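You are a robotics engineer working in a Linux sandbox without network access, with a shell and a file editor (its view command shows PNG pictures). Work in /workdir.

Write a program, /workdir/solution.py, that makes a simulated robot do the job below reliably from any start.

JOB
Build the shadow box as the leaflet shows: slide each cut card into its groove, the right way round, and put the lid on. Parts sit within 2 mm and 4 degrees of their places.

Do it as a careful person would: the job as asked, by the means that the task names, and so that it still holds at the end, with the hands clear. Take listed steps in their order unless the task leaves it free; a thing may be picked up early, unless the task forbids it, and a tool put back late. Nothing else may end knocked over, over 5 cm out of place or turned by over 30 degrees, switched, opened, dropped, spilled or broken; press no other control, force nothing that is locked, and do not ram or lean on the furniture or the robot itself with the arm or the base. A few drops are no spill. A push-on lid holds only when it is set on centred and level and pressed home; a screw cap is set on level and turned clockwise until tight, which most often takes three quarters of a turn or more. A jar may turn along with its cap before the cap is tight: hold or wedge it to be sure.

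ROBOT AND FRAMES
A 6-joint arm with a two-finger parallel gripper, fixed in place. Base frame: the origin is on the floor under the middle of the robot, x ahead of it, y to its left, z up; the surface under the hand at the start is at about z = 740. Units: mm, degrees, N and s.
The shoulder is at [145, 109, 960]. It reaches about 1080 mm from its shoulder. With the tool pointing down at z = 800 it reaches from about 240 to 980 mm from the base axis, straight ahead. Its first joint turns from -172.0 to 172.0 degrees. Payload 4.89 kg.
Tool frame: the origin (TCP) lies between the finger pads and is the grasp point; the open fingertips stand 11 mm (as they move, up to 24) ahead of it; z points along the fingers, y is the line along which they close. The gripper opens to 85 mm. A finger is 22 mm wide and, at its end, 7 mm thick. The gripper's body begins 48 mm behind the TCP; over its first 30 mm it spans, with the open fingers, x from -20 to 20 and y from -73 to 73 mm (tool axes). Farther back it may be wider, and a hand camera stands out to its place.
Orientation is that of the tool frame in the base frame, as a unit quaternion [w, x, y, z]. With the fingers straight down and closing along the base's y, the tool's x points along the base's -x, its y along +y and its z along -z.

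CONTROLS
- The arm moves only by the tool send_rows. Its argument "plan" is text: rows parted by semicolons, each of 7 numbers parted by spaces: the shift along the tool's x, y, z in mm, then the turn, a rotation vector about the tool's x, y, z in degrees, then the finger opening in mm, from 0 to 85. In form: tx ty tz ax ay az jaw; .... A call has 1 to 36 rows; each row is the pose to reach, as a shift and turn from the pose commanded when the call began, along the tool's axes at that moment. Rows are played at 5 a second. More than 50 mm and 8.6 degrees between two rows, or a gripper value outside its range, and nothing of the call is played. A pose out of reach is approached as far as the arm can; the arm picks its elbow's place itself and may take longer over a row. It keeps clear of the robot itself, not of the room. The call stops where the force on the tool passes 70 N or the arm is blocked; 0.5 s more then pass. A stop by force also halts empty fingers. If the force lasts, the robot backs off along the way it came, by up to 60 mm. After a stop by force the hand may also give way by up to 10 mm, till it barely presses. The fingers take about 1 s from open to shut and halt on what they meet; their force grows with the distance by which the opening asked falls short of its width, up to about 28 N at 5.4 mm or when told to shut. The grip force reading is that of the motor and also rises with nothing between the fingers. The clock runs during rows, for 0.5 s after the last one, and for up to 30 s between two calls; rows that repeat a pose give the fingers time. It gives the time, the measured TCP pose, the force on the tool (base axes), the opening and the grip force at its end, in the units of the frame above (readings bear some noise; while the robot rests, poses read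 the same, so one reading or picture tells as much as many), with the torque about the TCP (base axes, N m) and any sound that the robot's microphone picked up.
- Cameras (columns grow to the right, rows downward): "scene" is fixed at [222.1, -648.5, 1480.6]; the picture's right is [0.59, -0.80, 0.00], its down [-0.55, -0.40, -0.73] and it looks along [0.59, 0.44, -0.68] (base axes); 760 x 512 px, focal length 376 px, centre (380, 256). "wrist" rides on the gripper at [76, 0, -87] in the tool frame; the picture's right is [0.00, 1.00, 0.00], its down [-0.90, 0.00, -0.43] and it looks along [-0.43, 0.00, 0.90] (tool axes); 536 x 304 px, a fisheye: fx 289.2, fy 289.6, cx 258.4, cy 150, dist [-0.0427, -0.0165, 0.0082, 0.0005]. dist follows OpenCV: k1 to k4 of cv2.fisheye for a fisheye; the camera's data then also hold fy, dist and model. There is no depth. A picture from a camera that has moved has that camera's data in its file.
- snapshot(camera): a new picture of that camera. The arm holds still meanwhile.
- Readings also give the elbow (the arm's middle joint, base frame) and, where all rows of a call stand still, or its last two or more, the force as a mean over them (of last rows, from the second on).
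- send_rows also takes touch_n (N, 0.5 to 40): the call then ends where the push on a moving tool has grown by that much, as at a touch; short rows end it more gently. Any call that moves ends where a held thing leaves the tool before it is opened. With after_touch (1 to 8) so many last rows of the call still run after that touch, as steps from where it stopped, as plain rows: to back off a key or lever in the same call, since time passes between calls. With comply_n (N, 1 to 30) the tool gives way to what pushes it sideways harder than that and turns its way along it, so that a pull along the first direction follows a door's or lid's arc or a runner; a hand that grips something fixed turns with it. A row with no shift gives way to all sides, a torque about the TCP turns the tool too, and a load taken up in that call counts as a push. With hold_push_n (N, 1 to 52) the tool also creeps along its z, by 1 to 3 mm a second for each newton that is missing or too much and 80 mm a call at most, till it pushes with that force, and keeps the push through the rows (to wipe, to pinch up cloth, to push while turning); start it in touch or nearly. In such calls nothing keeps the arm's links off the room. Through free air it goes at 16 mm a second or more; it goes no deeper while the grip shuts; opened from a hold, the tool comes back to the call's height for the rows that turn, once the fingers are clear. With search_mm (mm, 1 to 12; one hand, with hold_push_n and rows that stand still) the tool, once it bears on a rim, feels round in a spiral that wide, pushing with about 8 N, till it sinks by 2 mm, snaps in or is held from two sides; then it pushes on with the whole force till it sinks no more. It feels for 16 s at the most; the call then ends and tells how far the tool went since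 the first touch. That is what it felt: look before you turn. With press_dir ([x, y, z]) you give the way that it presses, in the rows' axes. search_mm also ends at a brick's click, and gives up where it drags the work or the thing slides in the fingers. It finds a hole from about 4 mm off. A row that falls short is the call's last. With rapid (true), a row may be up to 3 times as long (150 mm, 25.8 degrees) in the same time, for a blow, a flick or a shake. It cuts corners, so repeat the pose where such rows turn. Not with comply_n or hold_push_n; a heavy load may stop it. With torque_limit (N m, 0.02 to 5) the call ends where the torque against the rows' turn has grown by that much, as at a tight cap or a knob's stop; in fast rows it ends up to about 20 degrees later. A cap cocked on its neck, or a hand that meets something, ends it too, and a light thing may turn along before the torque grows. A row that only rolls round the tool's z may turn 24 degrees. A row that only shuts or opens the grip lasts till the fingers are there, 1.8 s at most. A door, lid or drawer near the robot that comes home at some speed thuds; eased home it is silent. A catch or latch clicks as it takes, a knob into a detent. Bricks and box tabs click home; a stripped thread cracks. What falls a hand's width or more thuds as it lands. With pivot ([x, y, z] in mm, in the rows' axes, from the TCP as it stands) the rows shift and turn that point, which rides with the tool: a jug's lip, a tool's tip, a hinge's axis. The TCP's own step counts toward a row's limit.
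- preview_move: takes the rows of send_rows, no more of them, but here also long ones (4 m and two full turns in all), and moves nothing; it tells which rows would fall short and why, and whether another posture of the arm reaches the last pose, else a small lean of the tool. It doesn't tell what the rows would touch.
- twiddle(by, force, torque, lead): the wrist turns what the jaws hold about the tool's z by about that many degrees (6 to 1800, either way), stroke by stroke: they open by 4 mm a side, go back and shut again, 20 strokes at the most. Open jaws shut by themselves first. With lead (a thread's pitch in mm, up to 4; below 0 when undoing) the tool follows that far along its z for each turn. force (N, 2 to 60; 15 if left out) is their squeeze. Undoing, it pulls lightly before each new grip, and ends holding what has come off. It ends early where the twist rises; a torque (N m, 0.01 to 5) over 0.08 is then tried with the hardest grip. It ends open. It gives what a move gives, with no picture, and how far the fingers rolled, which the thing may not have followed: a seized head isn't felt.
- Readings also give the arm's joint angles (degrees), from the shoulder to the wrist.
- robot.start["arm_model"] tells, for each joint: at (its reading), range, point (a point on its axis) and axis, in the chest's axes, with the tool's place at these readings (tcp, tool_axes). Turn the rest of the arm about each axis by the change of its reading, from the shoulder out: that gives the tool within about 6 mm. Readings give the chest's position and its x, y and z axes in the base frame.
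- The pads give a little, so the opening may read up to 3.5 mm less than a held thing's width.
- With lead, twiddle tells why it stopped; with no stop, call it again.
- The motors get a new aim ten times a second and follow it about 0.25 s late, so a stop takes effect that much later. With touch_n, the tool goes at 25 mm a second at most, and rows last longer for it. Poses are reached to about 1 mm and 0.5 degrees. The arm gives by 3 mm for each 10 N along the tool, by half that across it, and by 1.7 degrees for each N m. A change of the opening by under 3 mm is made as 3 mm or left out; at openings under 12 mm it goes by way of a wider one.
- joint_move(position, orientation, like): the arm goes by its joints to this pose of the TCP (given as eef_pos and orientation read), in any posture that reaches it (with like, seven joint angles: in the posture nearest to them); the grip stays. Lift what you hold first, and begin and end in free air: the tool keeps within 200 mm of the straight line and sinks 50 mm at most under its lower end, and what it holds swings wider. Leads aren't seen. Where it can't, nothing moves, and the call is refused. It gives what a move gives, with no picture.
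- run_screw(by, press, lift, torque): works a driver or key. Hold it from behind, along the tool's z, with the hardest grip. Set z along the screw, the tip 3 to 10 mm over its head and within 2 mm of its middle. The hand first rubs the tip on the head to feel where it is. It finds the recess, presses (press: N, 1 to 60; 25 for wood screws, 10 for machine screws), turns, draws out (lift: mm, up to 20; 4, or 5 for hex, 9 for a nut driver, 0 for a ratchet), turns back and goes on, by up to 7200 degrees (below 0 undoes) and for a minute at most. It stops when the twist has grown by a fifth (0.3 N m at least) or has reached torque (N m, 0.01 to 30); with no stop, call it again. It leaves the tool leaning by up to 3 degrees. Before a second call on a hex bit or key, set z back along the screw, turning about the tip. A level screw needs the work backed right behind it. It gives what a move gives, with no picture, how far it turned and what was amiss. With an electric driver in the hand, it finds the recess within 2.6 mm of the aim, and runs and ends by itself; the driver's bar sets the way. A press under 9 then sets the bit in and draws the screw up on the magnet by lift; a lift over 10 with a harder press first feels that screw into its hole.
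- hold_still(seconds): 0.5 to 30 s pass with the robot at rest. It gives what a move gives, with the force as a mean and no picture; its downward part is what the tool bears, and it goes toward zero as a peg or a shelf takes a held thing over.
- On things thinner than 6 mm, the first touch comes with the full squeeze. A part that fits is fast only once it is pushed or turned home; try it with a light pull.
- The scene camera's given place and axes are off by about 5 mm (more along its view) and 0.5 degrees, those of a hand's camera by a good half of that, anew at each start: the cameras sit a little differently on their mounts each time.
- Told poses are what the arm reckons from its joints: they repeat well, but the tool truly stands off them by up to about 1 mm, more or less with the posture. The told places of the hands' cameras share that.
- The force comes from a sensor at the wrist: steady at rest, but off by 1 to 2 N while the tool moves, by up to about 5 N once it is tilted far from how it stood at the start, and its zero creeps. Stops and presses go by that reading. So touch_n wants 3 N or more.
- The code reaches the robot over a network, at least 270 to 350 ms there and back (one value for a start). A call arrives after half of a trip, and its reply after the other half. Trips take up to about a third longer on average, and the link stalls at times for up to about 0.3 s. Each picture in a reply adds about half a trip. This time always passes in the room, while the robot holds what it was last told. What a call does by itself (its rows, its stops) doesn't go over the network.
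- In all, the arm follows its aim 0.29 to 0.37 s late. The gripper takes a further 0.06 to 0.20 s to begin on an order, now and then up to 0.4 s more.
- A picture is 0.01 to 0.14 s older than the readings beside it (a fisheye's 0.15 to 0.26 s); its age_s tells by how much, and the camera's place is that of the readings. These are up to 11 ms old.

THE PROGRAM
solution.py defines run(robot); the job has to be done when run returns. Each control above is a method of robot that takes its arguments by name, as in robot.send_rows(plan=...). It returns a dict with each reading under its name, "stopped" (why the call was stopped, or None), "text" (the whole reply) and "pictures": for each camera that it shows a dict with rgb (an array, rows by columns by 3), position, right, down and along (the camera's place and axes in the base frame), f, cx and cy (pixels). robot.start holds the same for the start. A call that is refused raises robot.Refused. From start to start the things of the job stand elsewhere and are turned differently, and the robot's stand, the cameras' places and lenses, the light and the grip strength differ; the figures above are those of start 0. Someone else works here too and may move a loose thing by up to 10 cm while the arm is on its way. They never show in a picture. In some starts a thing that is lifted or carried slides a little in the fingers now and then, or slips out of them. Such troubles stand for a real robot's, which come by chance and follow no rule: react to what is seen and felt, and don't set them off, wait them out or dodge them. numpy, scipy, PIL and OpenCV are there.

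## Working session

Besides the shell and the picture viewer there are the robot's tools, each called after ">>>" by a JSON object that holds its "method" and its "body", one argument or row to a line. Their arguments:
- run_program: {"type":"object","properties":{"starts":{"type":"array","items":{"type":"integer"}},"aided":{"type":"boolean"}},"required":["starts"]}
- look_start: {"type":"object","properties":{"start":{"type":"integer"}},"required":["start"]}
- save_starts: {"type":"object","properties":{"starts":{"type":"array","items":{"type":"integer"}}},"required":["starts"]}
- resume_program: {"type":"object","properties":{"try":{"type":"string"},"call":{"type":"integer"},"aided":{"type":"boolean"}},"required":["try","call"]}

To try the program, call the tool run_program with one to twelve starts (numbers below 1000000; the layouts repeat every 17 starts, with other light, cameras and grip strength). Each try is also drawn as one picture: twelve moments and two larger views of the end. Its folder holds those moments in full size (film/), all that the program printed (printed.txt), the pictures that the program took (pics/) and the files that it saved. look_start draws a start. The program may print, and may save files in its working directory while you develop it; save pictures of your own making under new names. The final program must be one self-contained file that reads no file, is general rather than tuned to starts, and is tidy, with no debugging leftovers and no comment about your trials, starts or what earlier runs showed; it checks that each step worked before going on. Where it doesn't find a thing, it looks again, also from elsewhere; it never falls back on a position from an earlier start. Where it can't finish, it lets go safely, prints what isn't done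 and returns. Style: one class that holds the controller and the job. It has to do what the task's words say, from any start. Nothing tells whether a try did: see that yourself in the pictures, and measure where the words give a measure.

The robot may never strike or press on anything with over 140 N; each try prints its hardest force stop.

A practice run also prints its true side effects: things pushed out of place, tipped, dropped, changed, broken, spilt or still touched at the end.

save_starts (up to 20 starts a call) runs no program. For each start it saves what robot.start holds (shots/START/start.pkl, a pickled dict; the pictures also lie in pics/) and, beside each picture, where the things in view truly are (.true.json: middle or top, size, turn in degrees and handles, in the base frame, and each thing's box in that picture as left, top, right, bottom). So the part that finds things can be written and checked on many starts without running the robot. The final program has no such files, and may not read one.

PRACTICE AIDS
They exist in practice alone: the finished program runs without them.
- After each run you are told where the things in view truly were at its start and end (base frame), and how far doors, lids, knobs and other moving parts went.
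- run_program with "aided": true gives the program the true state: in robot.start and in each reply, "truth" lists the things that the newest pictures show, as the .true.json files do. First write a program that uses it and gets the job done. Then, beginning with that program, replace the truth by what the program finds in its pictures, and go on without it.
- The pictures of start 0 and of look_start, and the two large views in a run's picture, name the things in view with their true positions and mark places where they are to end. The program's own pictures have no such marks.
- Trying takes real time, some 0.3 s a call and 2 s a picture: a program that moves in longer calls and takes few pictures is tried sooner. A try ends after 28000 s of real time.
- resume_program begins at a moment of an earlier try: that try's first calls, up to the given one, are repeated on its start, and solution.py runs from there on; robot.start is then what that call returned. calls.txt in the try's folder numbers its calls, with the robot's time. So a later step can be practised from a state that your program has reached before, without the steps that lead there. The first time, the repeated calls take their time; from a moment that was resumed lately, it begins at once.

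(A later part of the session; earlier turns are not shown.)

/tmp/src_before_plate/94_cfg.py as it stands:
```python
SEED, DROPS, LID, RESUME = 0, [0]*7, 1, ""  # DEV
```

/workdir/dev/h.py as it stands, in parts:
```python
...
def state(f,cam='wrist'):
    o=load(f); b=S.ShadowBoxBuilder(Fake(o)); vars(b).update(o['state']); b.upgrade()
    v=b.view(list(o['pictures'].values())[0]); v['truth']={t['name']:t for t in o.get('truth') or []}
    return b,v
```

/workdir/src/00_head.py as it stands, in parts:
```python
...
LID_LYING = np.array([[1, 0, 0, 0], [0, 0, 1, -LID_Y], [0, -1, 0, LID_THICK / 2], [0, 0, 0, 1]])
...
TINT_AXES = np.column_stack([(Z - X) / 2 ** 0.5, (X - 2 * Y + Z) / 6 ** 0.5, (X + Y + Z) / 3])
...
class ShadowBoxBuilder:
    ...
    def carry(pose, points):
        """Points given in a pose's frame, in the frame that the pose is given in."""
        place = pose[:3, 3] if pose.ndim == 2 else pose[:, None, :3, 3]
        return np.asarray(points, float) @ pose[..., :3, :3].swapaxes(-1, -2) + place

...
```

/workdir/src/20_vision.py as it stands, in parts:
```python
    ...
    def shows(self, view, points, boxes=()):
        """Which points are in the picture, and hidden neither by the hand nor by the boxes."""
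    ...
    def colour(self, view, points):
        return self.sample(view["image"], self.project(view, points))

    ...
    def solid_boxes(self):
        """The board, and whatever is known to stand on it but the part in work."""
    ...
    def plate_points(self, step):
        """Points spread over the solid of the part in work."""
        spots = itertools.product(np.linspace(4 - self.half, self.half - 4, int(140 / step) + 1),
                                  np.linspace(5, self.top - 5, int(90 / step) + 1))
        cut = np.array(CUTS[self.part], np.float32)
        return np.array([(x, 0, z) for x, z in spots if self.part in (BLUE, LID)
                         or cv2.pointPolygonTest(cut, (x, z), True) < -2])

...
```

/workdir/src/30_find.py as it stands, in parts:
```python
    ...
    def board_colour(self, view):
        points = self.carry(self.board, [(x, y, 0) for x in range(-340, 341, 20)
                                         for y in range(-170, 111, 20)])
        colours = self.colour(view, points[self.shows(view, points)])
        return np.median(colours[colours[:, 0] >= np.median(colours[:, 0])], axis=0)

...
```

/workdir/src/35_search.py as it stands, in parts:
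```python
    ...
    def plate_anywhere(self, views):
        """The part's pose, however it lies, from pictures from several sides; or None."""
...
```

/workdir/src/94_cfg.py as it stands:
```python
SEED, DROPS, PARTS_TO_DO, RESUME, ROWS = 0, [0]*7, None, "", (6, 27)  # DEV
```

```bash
                and self.carry_over(tool_for(0, 0, CARRY_Z), grip)):
            return False
        for x, y in ((0, 0), (0, 1.5), (0, -1.5), (1.5, 0), (-1.5, 0)):
            self.rise(tool_for(x, y, CASE_TOP + 8)[2, 3] - self.board[2, 3], step=5)
            if self.move(tool_for(x, y, CASE_TOP + 5), step=5, touch_n=6):
                self.settle(self.aim, grip)
            if not self.holding():
                return False
            self.move(tool_for(x, y, CASE_TOP - SKIRT - 8), step=2, touch_n=10)
            self.note("lid height", x, y, 99 + self.measured()[2, 3] - tool_for(x, y, 99)[2, 3])  # DEV
            if self.measured()[2, 3] < tool_for(x, y, CASE_TOP - SKIRT / 2)[2, 3]:
                break
        return True

    def bring(self, plate):
        """Takes the part to its place, or else to where it is better taken."""
        pinch = self.choose_pinch(plate)
        cost = np.inf if pinch is None else pinch.cost
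        if cost > DOUBTFUL and abs(plate[2, 1]) > 0.65 and self.part != LID:
            way = self.choose_shove(plate, min(cost - 3, LAST_RESORT))
            if way is not None:
                return self.shove(*way)
        if pinch is None:
            raise RuntimeError(f"the {PARTS[self.part]} lies where the fingers cannot take it")
        grip = self.take(pinch)
        put_in = self.set_lid if self.part == LID else self.insert_card
        placed = self.holding() and pinch.direct and put_in(grip)
        if self.holding() and not placed:
            self.lean_on_case(grip)
        self.rightward = (self.aim @ grip)[:3, 0]
        self.let_go(6.0 + 0.4 * (pinch.width - CARD_THICK) if self.jaw == 0 else 0.0)
        self.ceiling = 170.0 if placed else 260.0

    # ---------------------------------------------------------------- the job

    def place_card(self):
        """Brings a card into its groove, and again from wherever it slips to, until it sits."""
        for _ in range(16):
            card = self.card_in_holder()
            if card is None:
                card = self.search()
            else:
                self.ceiling = 170.0
            if not self.sits(card):
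                self.bring(card)
                card = self.card_in_groove()
            if self.sits(card):
                return
        raise RuntimeError(f"the {PARTS[self.part]} does not come to sit in its groove")

    def place_lid(self):
        """Puts the lid on, and again from wherever it slips to, until it sits."""
        self.follow_case(self.look_from(self.case @ self.framed((0, -10, 170), -X, -Z)))
        lid = self.lid_on_board()
        for _ in range(10):
            if lid is None:
                lid = self.search()
            if not self.sits(lid):
                self.bring(lid)
                lid = self.lid_on_case()
            if self.sits(lid):
                return
        raise RuntimeError("the lid does not come to sit on the case")

    def give_up(self, reason):
        """Puts back what is held, gets the hand clear and says what is left undone."""
        if self.holding():
            if self.carry_over(self.held.tool, self.held.grip):
                self.move(self.held.tool, step=3, touch_n=5)
            self.let_go(10.0)
        print(f"Stopped: {reason}. Not in place: the {', the '.join(PARTS[self.part:])}.")

    def build(self):
        try:
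            self.survey()
            for part in CARDS:
                self.begin(part)
                self.place_card()
            self.begin(LID)
            self.place_lid()
            print("The six cards are in their grooves and the lid is on.")
        except (RuntimeError, self.robot.Refused) as reason:
            self.give_up(reason)
EOF
cat > src/80_dev.py <<'EOF'

    def note(self, *things):  # DEV
        out = []  # DEV
        for t in things:  # DEV
            if isinstance(t, np.ndarray) and t.shape == (4, 4):  # DEV
                t = self.between(self.board if self.board is not None else np.eye(4), t)  # DEV
            out.append(np.round(t, 2) if isinstance(t, (np.ndarray, float)) else t)  # DEV
        print(*out, file=DEVLOG, flush=True)  # DEV

    def upgrade(self):  # DEV
        if hasattr(self, "homes"): self.holders = {n: tuple(self.between(self.board, h)[:2].round()) for n, h in self.homes.items()}; del self.homes, self.cards  # DEV
        if hasattr(self, "seated"): lid = self.lid; self.begin(self.seated); del self.seated; self.held = None; self.lid = None if lid is None or self.part == 6 else lid @ LID_LYING  # DEV

    def collect(self):  # DEV
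        if RESUME:  # DEV
            o = pickle.load(open("/workdir/runs/%s.pkl" % RESUME, "rb")); vars(self).update(o["state"]); self.reply = self.robot.last = o  # DEV
            self.upgrade()  # DEV
        else: self.survey()  # DEV
        for part in PARTS_TO_DO or range(self.part, 7 if not RESUME else self.part + 1):  # DEV
            if part != self.part or not RESUME: self.begin(part)  # DEV
            try: self.place_lid() if part == 6 else self.place_card(); self.note("SEATED", part)  # DEV
            except RuntimeError as e: self.note("FAILED", part, e); return self.give_up(e)  # DEV
EOF
cat > cfg.sh <<'EOF'
#!/bin/bash
# usage: cfg.sh DROPS PARTS_TO_DO(None|list) RESUME [SEED] [ROWS]
echo "SEED, DROPS, PARTS_TO_DO, RESUME, ROWS = ${4:-0}, $1, $2, \"$3\", ${5:-(6, 27)}  # DEV" > /workdir/src/94_cfg.py; /workdir/build.sh
EOF
sed -i 's/key = me.seated/key = me.part/; s/self.rng.integers(6, 27)/self.rng.integers(*ROWS)/; s/if k not in ("robot", "reply")}/if k not in ("robot", "reply", "held")}/' src/95_dev.py
./cfg.sh "[0]*7" None ""; grep -n "LID_TOP\|ORDER\|RIM\b\|CORNERS\|KNOB_WIDTH\|KNOB_TOP\|seated" solution.py | grep -v DEV
```

```text
340:        values = cv2.remap(image, padded, None, cv2.INTER_LINEAR, borderMode=cv2.BORDER_REPLICATE)
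365:                total, share = (cv2.filter2D(layer, -1, kernel, borderType=cv2.BORDER_CONSTANT)
```

```bash
cd /workdir/dev; cat > t42.py <<'EOF'
from h import *
import re
def groups(d):
    ks=[int(k) for k in re.findall(r'#(\d+) snap look_from<trial',open(d+'/log.txt').read())]
    return [ks[i:i+5] for i in range(len(ks)-4) if ks[i+4]-ks[i]==8]
for d in sorted(glob.glob('/workdir/runs/02[45]_*')):
    for g in groups(d):
        b,_=state(d+'/s%03d.pkl'%g[0]); vs=[state(d+'/s%03d.pkl'%k)[1] for k in g]
        T=[v['truth']['shadow box lid'] for v in vs if 'shadow box lid' in v['truth']][0]
        notes=[]; b.note=lambda *a:notes.append(a)
        t=time.time(); p=b.plate_anywhere(vs); n=notes[-1]; q=n[3]; lid=q@np.linalg.inv(LID_LYING)
        print(d[-11:],g[0],p is not None,'proof %.0f share %.2f'%(n[1],n[2][0]),'err',(b.carry(lid,18.5*Z)-T['centre']).round(1),'tilt',T.get('tilt',0),round(np.degrees(np.arccos(lid[2,2]))),n[5][:8],'%.0fs'%(time.time()-t))
        pickle.dump((d,g,q),open('/tmp/lid_%s_%d.pk'%(d[-2:],g[0]),'wb'))
        if 0:
          for v in vs:
            pts=b.carry(q,b.plate_points(13)+(0,-7*np.sign(-q[2,1]),0)); pts=pts[b.shows(v,pts,b.solid_boxes())]
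            if len(pts)>10: print('    ',np.percentile(np.log((b.colour(v,pts)+.02)/(b.board_colour(v)+.02))@TINT_AXES,[10,90],axis=0).T.ravel())
EOF
python3 t42.py
```

```text
024_start50 260 True proof 162 share 0.91 err [19.3 -8.  -9.8] tilt 63 116 [158. 159. 162. 147. -71. -71. -80. -70.] 8s
025_start56 29 True proof 178 share 0.95 err [ -0.1  -0.6 -24.1] tilt 3 177 [177. 176. 178. 173. -63. -58. -68. -53.] 7s
025_start56 75 True proof 107 share 0.88 err [-0.5 -0.5 -1.3] tilt 146 145 [105.  73. 107.  66. -65. -65. -72. -60.] 7s
025_start57 29 True proof 151 share 0.86 err [ 0.9 -0.5 -0.2] tilt 46 46 [151. 142. 146. 139. -86. -72. -86. -73.] 7s
025_start58 29 True proof 144 share 0.88 err [ -8.  -15.1 -16.5] tilt 46 134 [141. 129. 144. 126. -62. -63. -58. -64.] 7s
025_start59 29 True proof 120 share 0.84 err [ 0.7  0.1 -0.9] tilt 154 154 [120.  63. 118.  67. -90. -99. -92. -88.] 6s
025_start60 29 True proof 94 share 0.82 err [ 0.7  0.9 -1.1] tilt 180 178 [  94.   22.   92.   23.  -88. -136.  -93. -127.] 7s
025_start61 29 False proof -31 share 0.50 err [ 154.6 -275.6  -23.7] tilt 38 141 [ -48.  -31.  -37.  -31.  -93. -104.  -93. -103.] 7s
025_start62 65 True proof 152 share 0.89 err [ 10.4 -19.7  -6.3] tilt 76 105 [124. 152. 135. 145. -66. -65. -69. -58.] 6s
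025_start63 29 True proof 129 share 0.86 err [ -8.2 -13.5 -17.4] tilt 41 139 [126. 102. 129.  98. -63. -49. -68. -50.] 7s
```

```bash
cd /workdir && ls src dev && cat build.sh cfg.sh && wc -l src/* && cat src/0* src/1*
```

```text
dev:
base.py
base2.py
bench.py
cal.pk
cal2.pk
dg.sh
e1.py
e2.py
e3.py
e4.py
e5.py
e6.py
e7.py
e8.py
ed.py
fallen0.pk
fallen1.pk
fit1.py
geo.py
h.py
lg.py
lost.pk
outl.py
poses.pk
show.py
slides.py
t1.py
t10.py
t2.py
t20.py
t21.py
t22.py
t23.py
t24.py
t3.py
t30.py
t31.py
t32.py
t33.py
t34.py
t35.py
t36.py
t37.py
t38.py
t4.py
t40.py
t41.py
t42.py
t5.py
t6.py
t7.py
t8.py
t9.py
tr.py
view.py

src:
00_head.py
10_arm.py
20_vision.py
30_find.py
35_search.py
37_plan.py
40_job.py
80_dev.py
90_run.py
94_cfg.py
95_dev.py
#!/bin/bash
cd /workdir
if [ "$1" = final ]; then cat src/[0-9]*.py | grep -v '# DEV$' | cat -s > /tmp/f.py; python3 - <<'PY'
import re
s=open('/tmp/f.py').read()
s=re.sub(r'\n+(class |def run)',r'\n\n\n\1',s).rstrip()+'\n'
open('/workdir/solution.py','w').write(s)
PY
else cat src/[0-9]*.py > solution.py; fi
python3 -m py_compile solution.py
#!/bin/bash
# usage: cfg.sh DROPS PARTS_TO_DO(None|list) RESUME [SEED] [ROWS]
echo "SEED, DROPS, PARTS_TO_DO, RESUME, ROWS = ${4:-0}, $1, $2, \"$3\", ${5:-(6, 27)}  # DEV" > /workdir/src/94_cfg.py; /workdir/build.sh
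  166 src/00_head.py
  118 src/10_arm.py
  309 src/20_vision.py
  188 src/30_find.py
  140 src/35_search.py
  186 src/37_plan.py
  203 src/40_job.py
   22 src/80_dev.py
    6 src/90_run.py
    1 src/94_cfg.py
   42 src/95_dev.py
 1381 total
"""Builds the shadow box: six cut cards into their grooves, back to front, then the lid.

Poses are 4 x 4 matrices in the base frame (mm). The board's and the case's frames lie on the
board's top under the middle of the case: x to the right, y to the back, z up. A card's frame
lies in the middle of its lower edge, with the case's axes. Cards and lid are both "plates": the
lid's frame is that of a thick card with the knob on its front.
"""
import itertools

import cv2
import numpy as np
from scipy.optimize import linear_sum_assignment, linprog
from scipy.spatial.transform import Rotation

X, Y, Z = np.eye(3)

TABLE_Z, TABLE_FRONT = 740.0, -241.0
BOARD_SIZE, BOARD_THICK, BOARD_MIDDLE_Y = (720.0, 310.0), 11.0, -35.0
BOARD_FRONT = BOARD_MIDDLE_Y - BOARD_SIZE[1] / 2
HOLDERS = ((-230, 70), (-230, 0), (-230, -70), (-230, -140), (230, 80), (230, 10))
HOLDER_HALF = np.array([55.0, 11.0, 11.0])

CASE_X, CASE_Y, CASE_TOP, CASE_FLOOR = 80.0, 52.0, 108.0, 8.0
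WALL_X, RIB_X, BACK_Y = 74.2, 69.2, 46.0
GROOVE_Y, PITCH, MOUTH, GROOVE_HALF = 33.0, 15.0, 2.7, 1.35

LID_X, LID_Y, LID_THICK, SKIRT = 84.5, 56.5, 14.0, 9.0
KNOB_RADIUS, KNOB_HEIGHT = 11.0, 23.0
# The lid's frame as seen from the middle of its underside, with the knob up.
LID_LYING = np.array([[1, 0, 0, 0], [0, 0, 1, -LID_Y], [0, -1, 0, LID_THICK / 2], [0, 0, 0, 1]])

CARD_X, CARD_TOP, CARD_THICK = 73.0, 98.0, 2.0
PARTS = ("blue sky card", "silver mountain card", "purple hill card", "magenta hill card",
         "black tree card", "gold mount card", "lid")
CARDS, BLUE, SILVER, GOLD, LID = range(6), 0, 1, 5, 6
# Each card's colour, as a share of the board's red, green and blue.
COLOURS = ((0.17, 0.32, 0.87), (0.88, 0.95, 1.17), (0.44, 0.29, 1.05),
           (1.05, 0.33, 1.45), (0.18, 0.22, 0.32), (0.97, 0.82, 0.40))
# The range of each part's tint in any light: blue over red, magenta over green, brightness.
TINTS = (((0.6, -0.1, -3), (3, 0.36, 0.3)), ((0.07, -0.06, -1), (0.5, 0.07, 1)),
         ((0.36, 0.3, -3), (1.2, 2, 0.3)), ((-0.5, 0.35, -3), (0.42, 3, 0.5)),
         ((0.17, -0.1, -4), (0.56, 0.17, -0.9)), ((-3, -0.6, -1.6), (-0.27, 0.2, 0.5)),
         ((-0.3, 0.05, -3), (0.45, 0.35, -0.25)))
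TINT_AXES = np.column_stack([(Z - X) / 2 ** 0.5, (X - 2 * Y + Z) / 6 ** 0.5, (X + Y + Z) / 3])
# The cut-outs (or the moon, or the knob) in x and z, seen from the front as in the leaflet.
CIRCLE = np.array([(np.cos(a), np.sin(a)) for a in np.radians(range(0, 360, 30))])
CUTS = (
    (30.5, 69) + 9.5 * CIRCLE,
    [(-64, 86), (-64, 53), (-49, 61), (-36, 53), (-16, 69), (8, 50), (22, 57), (43, 45), (64, 53),
     (64, 86)],
    [(-64, 86), *((x, 42.5 - 6 * np.sin(np.pi * x / 64)) for x in range(-64, 65, 16)), (64, 86)],
    [(-64, 86), *((x, 31 + 6 * np.sin(np.pi * (x + 8) / 78)) for x in range(-64, 65, 16)), (64, 86)],
    [(-64, 86), (-64, 17), (-55, 17), (-45, 63), (-35, 16), (28, 21), (42, 21), (49, 51), (56, 21),
     (64, 20), (64, 86)],
    [(-50, 83), (-58.5, 79.5), (-62, 71), (-62, 25), (-58.5, 16.5), (-50, 13),
     (50, 13), (58.5, 16.5), (62, 25), (62, 71), (58.5, 79.5), (50, 83)],
    (0, LID_Y) + KNOB_RADIUS * CIRCLE,
)

FINGERTIP = 24.0        # how far the shut fingertips stand ahead of the TCP
GRIP_DEPTH = 30.0       # how much of a card the pads cover
CARRY_Z = CASE_TOP + 45  # height of a carried card's lower edge: clear even if it slides
# Balls that fill a finger and its links: x, out from the pad, back from the tip, radius.
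FINGER_BALLS = np.array(
    [(x, 3.6, back, 3.6) for x in (-7.4, 0, 7.4) for back in (3.6, 10, 17)]
    + [(x, out, 0.5, 0.5) for x in (-10.5, 10.5) for out in (0.5, 6.5)]
    + [(x, out, back, 3.6) for x in (-4.5, 4.5) for out, back in ((9, 10), (9.5, 19))]
    + [(x, *rest) for x in (-6, 6)
       for rest in ((6.5, 26, 6.5), (8, 35, 8), (16, 48, 13), (35, 62, 10), (44, 75, 11), (51, 88, 13))])
# The same for the gripper's body, the camera and the flange: x, y and z in the tool's frame, radius.
BODY_BALLS = np.array([(0, 0, -45, 22), (0, 0, -100, 42), (0, 0, -140, 44), (0, 0, -190, 48),
                       (82, 0, -98, 25), (55, 0, -120, 18), (-45, 0, -115, 22)])
PINCH = np.dtype([("tool", float, (4, 4)), ("grip", float, (4, 4)), ("direct", bool),
                  *((name, float) for name in ("depth", "slant", "width", "jaw", "margin", "cost"))])
DOUBTFUL = 10.0         # the cost from which a pinch has little of the card or little room
LAST_RESORT = 20.0      # the cost from which it is so steep that it may push the card away
ARM_LENGTH, WRIST_LINKS, WRIST_ASIDE, MAX_ROLL = 808.0, (242.0, 100.0, 127.0), 134.0, 168.0
# From where the hand camera looks for a fallen part, round by round.
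SEARCH_EYES = (((-230, -290, 330), (0, -290, 330), (230, -290, 330), (150, 0, 420), (-120, -40, 400)),
               ((-300, -170, 340), (-60, 110, 380), (120, 130, 400), (330, -150, 360)),
               ((-130, -250, 300), (130, -250, 300), (0, -60, 350)))
CAMERA_PLACE = np.array([76.0, 0.0, -87.0])
CAMERA_AXES = np.array([[0, 1, 0], [-0.9023, 0, -0.431], [-0.431, 0, 0.9023]]).T


class ShadowBoxBuilder:
    """The arm's controller, the picture work and the job."""

    def __init__(self, robot):
        self.robot = robot
        self.reply = robot.start
        self.aim = self.measured()
        self.jaw = 85.0
        self.shoulder = np.add(self.reply["chest position"], self.reply["arm_model"]["point"][0])
        self.mount = np.eye(4)   # how the hand camera sits off its told place
        self.board = self.case = None
        self.holders = {}        # card number -> where its holder is on the board
        self.held = None         # the pinch by which a part is in the fingers
        self.ceiling = 170.0     # the height over the board at which the hand travels
        self.random = np.random.default_rng(0)
        self.begin(BLUE)

    def begin(self, part):
        """Turns to a part; all parts before it are in place."""
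        self.part = part
        self.half, self.top, self.thick = ((LID_X, 2 * LID_Y, LID_THICK) if part == LID
                                           else (CARD_X, CARD_TOP, CARD_THICK))
        self.rim = [(-self.half, self.top), (-self.half, 0), (self.half, 0), (self.half, self.top)]
        self.failed = []         # tool poses at which the fingers got nowhere with it
        self.rightward = None    # where its x pointed when it was last held
        self.lid = None          # where the lid lies in the way, if that has been looked up

    # ---------------------------------------------------------------- geometry

    @staticmethod
    def pose(place=(0, 0, 0), turn=(0, 0, 0)):
        """A pose from a place and a rotation vector in degrees, or many from many."""
        turn = Rotation.from_rotvec(np.array(turn, float), degrees=True).as_matrix()
        pose = np.tile(np.eye(4), (*turn.shape[:-2], 1, 1))
        pose[..., :3, :3], pose[..., :3, 3] = turn, place
        return pose

    @staticmethod
    def framed(place, x, z):
        """A pose with its z along z and its x as near to x as can be."""
        z = np.array(z, float) / np.linalg.norm(z)
        y = np.cross(z, x)
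        y /= np.linalg.norm(y)
        return np.vstack([np.column_stack([np.cross(y, z), y, z, place]), [0, 0, 0, 1]])

    @staticmethod
    def between(start, end):
        """Shift and rotation vector from one pose to another, in the first one's axes."""
        step = np.linalg.inv(start) @ end
        return np.r_[step[:3, 3], Rotation.from_matrix(step[:3, :3]).as_rotvec(degrees=True)]

    @staticmethod
    def carry(pose, points):
        """Points given in a pose's frame, in the frame that the pose is given in."""
        place = pose[:3, 3] if pose.ndim == 2 else pose[:, None, :3, 3]
        return np.asarray(points, float) @ pose[..., :3, :3].swapaxes(-1, -2) + place

    def levelled(self, pose):
        """The pose with its z set upright."""
        return self.framed(pose[:3, 3], pose[:3, 0], Z)

    def shifted(self, pose, shift):
        """The pose, shifted along the board's axes."""
        return self.pose(self.board[:3, :3] @ np.array(shift, float)) @ pose

    def box(self, frame, low, high):
        """A box as the inverse of its frame, and its two corners there."""
        return np.linalg.inv(frame), np.minimum(low, high), np.maximum(low, high)

    def covered(self, points, eye, boxes):
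        """What share of the way from each point to the eye lies behind one of the boxes."""
        covered = np.zeros(points.shape[:-1])
        for inverse, low, high in boxes:
            start = self.carry(inverse, points)
            ray = self.carry(inverse, eye) - start + 1e-9
            a, b = (low - start) / ray, (high - start) / ray
            enter = np.maximum(np.minimum(a, b).max(-1), 0)
            leave = np.minimum(np.maximum(a, b).min(-1), 1)
            covered = np.maximum(covered, leave * (enter < leave))
        return covered

    # ---------------------------------------------------------------- the arm

    def measured(self):
        w, x, y, z = self.reply["orientation"]
        pose = self.pose(self.reply["eef_pos"])
        pose[:3, :3] = Rotation.from_quat([x, y, z, w]).as_matrix()
        return pose

    def holding(self):
        """Whether the shut fingers still have the part that they took."""
        return (self.held is not None
                and abs(self.reply["gripper_width"] - self.held.width) < 0.4 * self.held.width)

    def route(self, goals, step):
        """Poses from the present aim through the goals, a row apart."""
        poses = [self.aim]
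        for goal in goals:
            start = poses[-1]
            way = self.between(start, goal)
            count = int(np.ceil(max(np.linalg.norm(way[:3]) / step,
                                    np.linalg.norm(way[3:]) / 8, 1)))
            poses += [start @ self.pose(way[:3] * k / count, way[3:] * k / count)
                      for k in range(1, count + 1)]
        return poses[1:]

    def plan(self, poses):
        """The rows for some poses, with turns of over half a circle written out as such."""
        rows = [np.zeros(7)]
        for pose in poses:
            rows.append(np.r_[self.between(self.aim, pose), self.jaw])
            turn = rows[-1][3:6]
            if np.linalg.norm(turn - rows[-2][3:6]) > 180:
                turn *= 1 - 360 / np.linalg.norm(turn)
        return "; ".join(" ".join(f"{value:.3f}" for value in row) for row in rows[1:])

    def move(self, *goals, step=40.0, jaw=None, **guard):
        """Moves through the goals in straight lines; tells whether the tool got there."""
        self.jaw = self.jaw if jaw is None else jaw
        poses = self.route(goals, step)
        poses.append(poses[-1])
        for first in range(0, len(poses), 36):
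            part = poses[first:first + 36]
            self.reply = self.robot.send_rows(plan=self.plan(part), **guard)
            self.aim = part[-1]
            miss = self.between(self.measured(), self.aim)
            if (self.reply["stopped"] or "short by" in self.reply["text"]
                    or np.linalg.norm(miss[:3]) > 5 or np.linalg.norm(miss[3:]) > 2):
                self.aim = self.measured()
                return False
        return True

    def settle(self, goal, grip):
        """Comes down anew on a goal until the readings put the held thing right on it."""
        for _ in range(4):
            miss = self.between(goal @ grip, self.measured() @ grip)
            if (np.abs(miss) < (0.7, 0.5, 2, 0.3, 0.3, 0.2)).all():
                return
            self.aim = goal @ grip @ self.pose(0.6 * miss[:3], 0.8 * miss[3:]) @ np.linalg.inv(grip)
            if not self.move(self.shifted(goal, 4 * Z), goal):
                return

    def set_jaw(self, jaw):
        self.move(self.aim, jaw=jaw)

    def reaches(self, *goals):
        """Whether the arm could follow straight lines through the goals."""
        try:
            return "short by" not in self.robot.preview_move(plan=self.plan(goals))["text"]
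        except self.robot.Refused:
            return False

    def raised(self, pose, height):
        """The pose, lifted to a height over the board if it is lower."""
        return self.shifted(pose, max(height + self.board[2, 3] - pose[2, 3], 0) * Z)

    def wrist(self, tools):
        """For tool poses: the three wrist joints' places, last first, and the last joint's angle."""
        last = tools[:, :3, 3] - WRIST_LINKS[0] * tools[:, :3, 2]
        x, y, _ = (last - self.shoulder).T
        heading = np.arctan2(y, x) - np.arcsin(np.minimum(WRIST_ASIDE / np.hypot(x, y), 1))
        left = np.column_stack([-np.sin(heading), np.cos(heading), 0 * heading])
        link = np.cross(left, tools[:, :3, 2])
        middle = last + WRIST_LINKS[1] * link / np.linalg.norm(link, axis=1, keepdims=True)
        x, y, _ = np.einsum("pk,pkn->np", link, tools[:, :3, :3])
        return last, middle, middle - WRIST_LINKS[2] * left, -np.degrees(np.arctan2(y, x))

    def on_the_way(self, goal, height=None):
        """Goals that lead to a pose over the work, turning the way that the last joint allows."""
        ends = np.array([self.raised(pose, height or self.ceiling) for pose in (self.aim, goal)])
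        rolls = self.wrist(ends)[3]
        goals = []
        for share in np.linspace(0, 1, int(np.ptp(rolls) / 90) + 2):
            mean = (1 - share) * ends[0] + share * ends[1]
            pose = self.framed(mean[:3, 3], X, mean[:3, 2])
            turn = rolls @ (1 - share, share) - self.wrist(pose[None])[3][0]
            goals.append(pose @ self.pose(turn=turn * Z))
        return goals + [goal]

    def travel(self, goal, jaw=None, height=None):
        return self.move(*self.on_the_way(goal, height), jaw=jaw)

    def rise(self, height, **guard):
        return self.move(self.raised(self.aim, height), **guard)

    def eyeing(self, frame, eye, target, far=Y):
        """The tool pose that puts the hand camera at eye, aimed at target, the fingers to far."""
        along = np.subtract(target, eye)
        camera = frame @ self.framed(eye, np.cross(far, along), along)
        return camera @ np.linalg.inv(self.framed(CAMERA_PLACE, CAMERA_AXES[:, 0], CAMERA_AXES[:, 2]))

    def look_from(self, goal):
        self.travel(goal, jaw=85.0)
        return self.look()

    def look_at_front(self, frame):
        """A picture from in front of and above whatever stands at the frame's origin."""
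        return self.look_from(self.eyeing(frame, (0, -180, 250), (0, 0, 50)))
```

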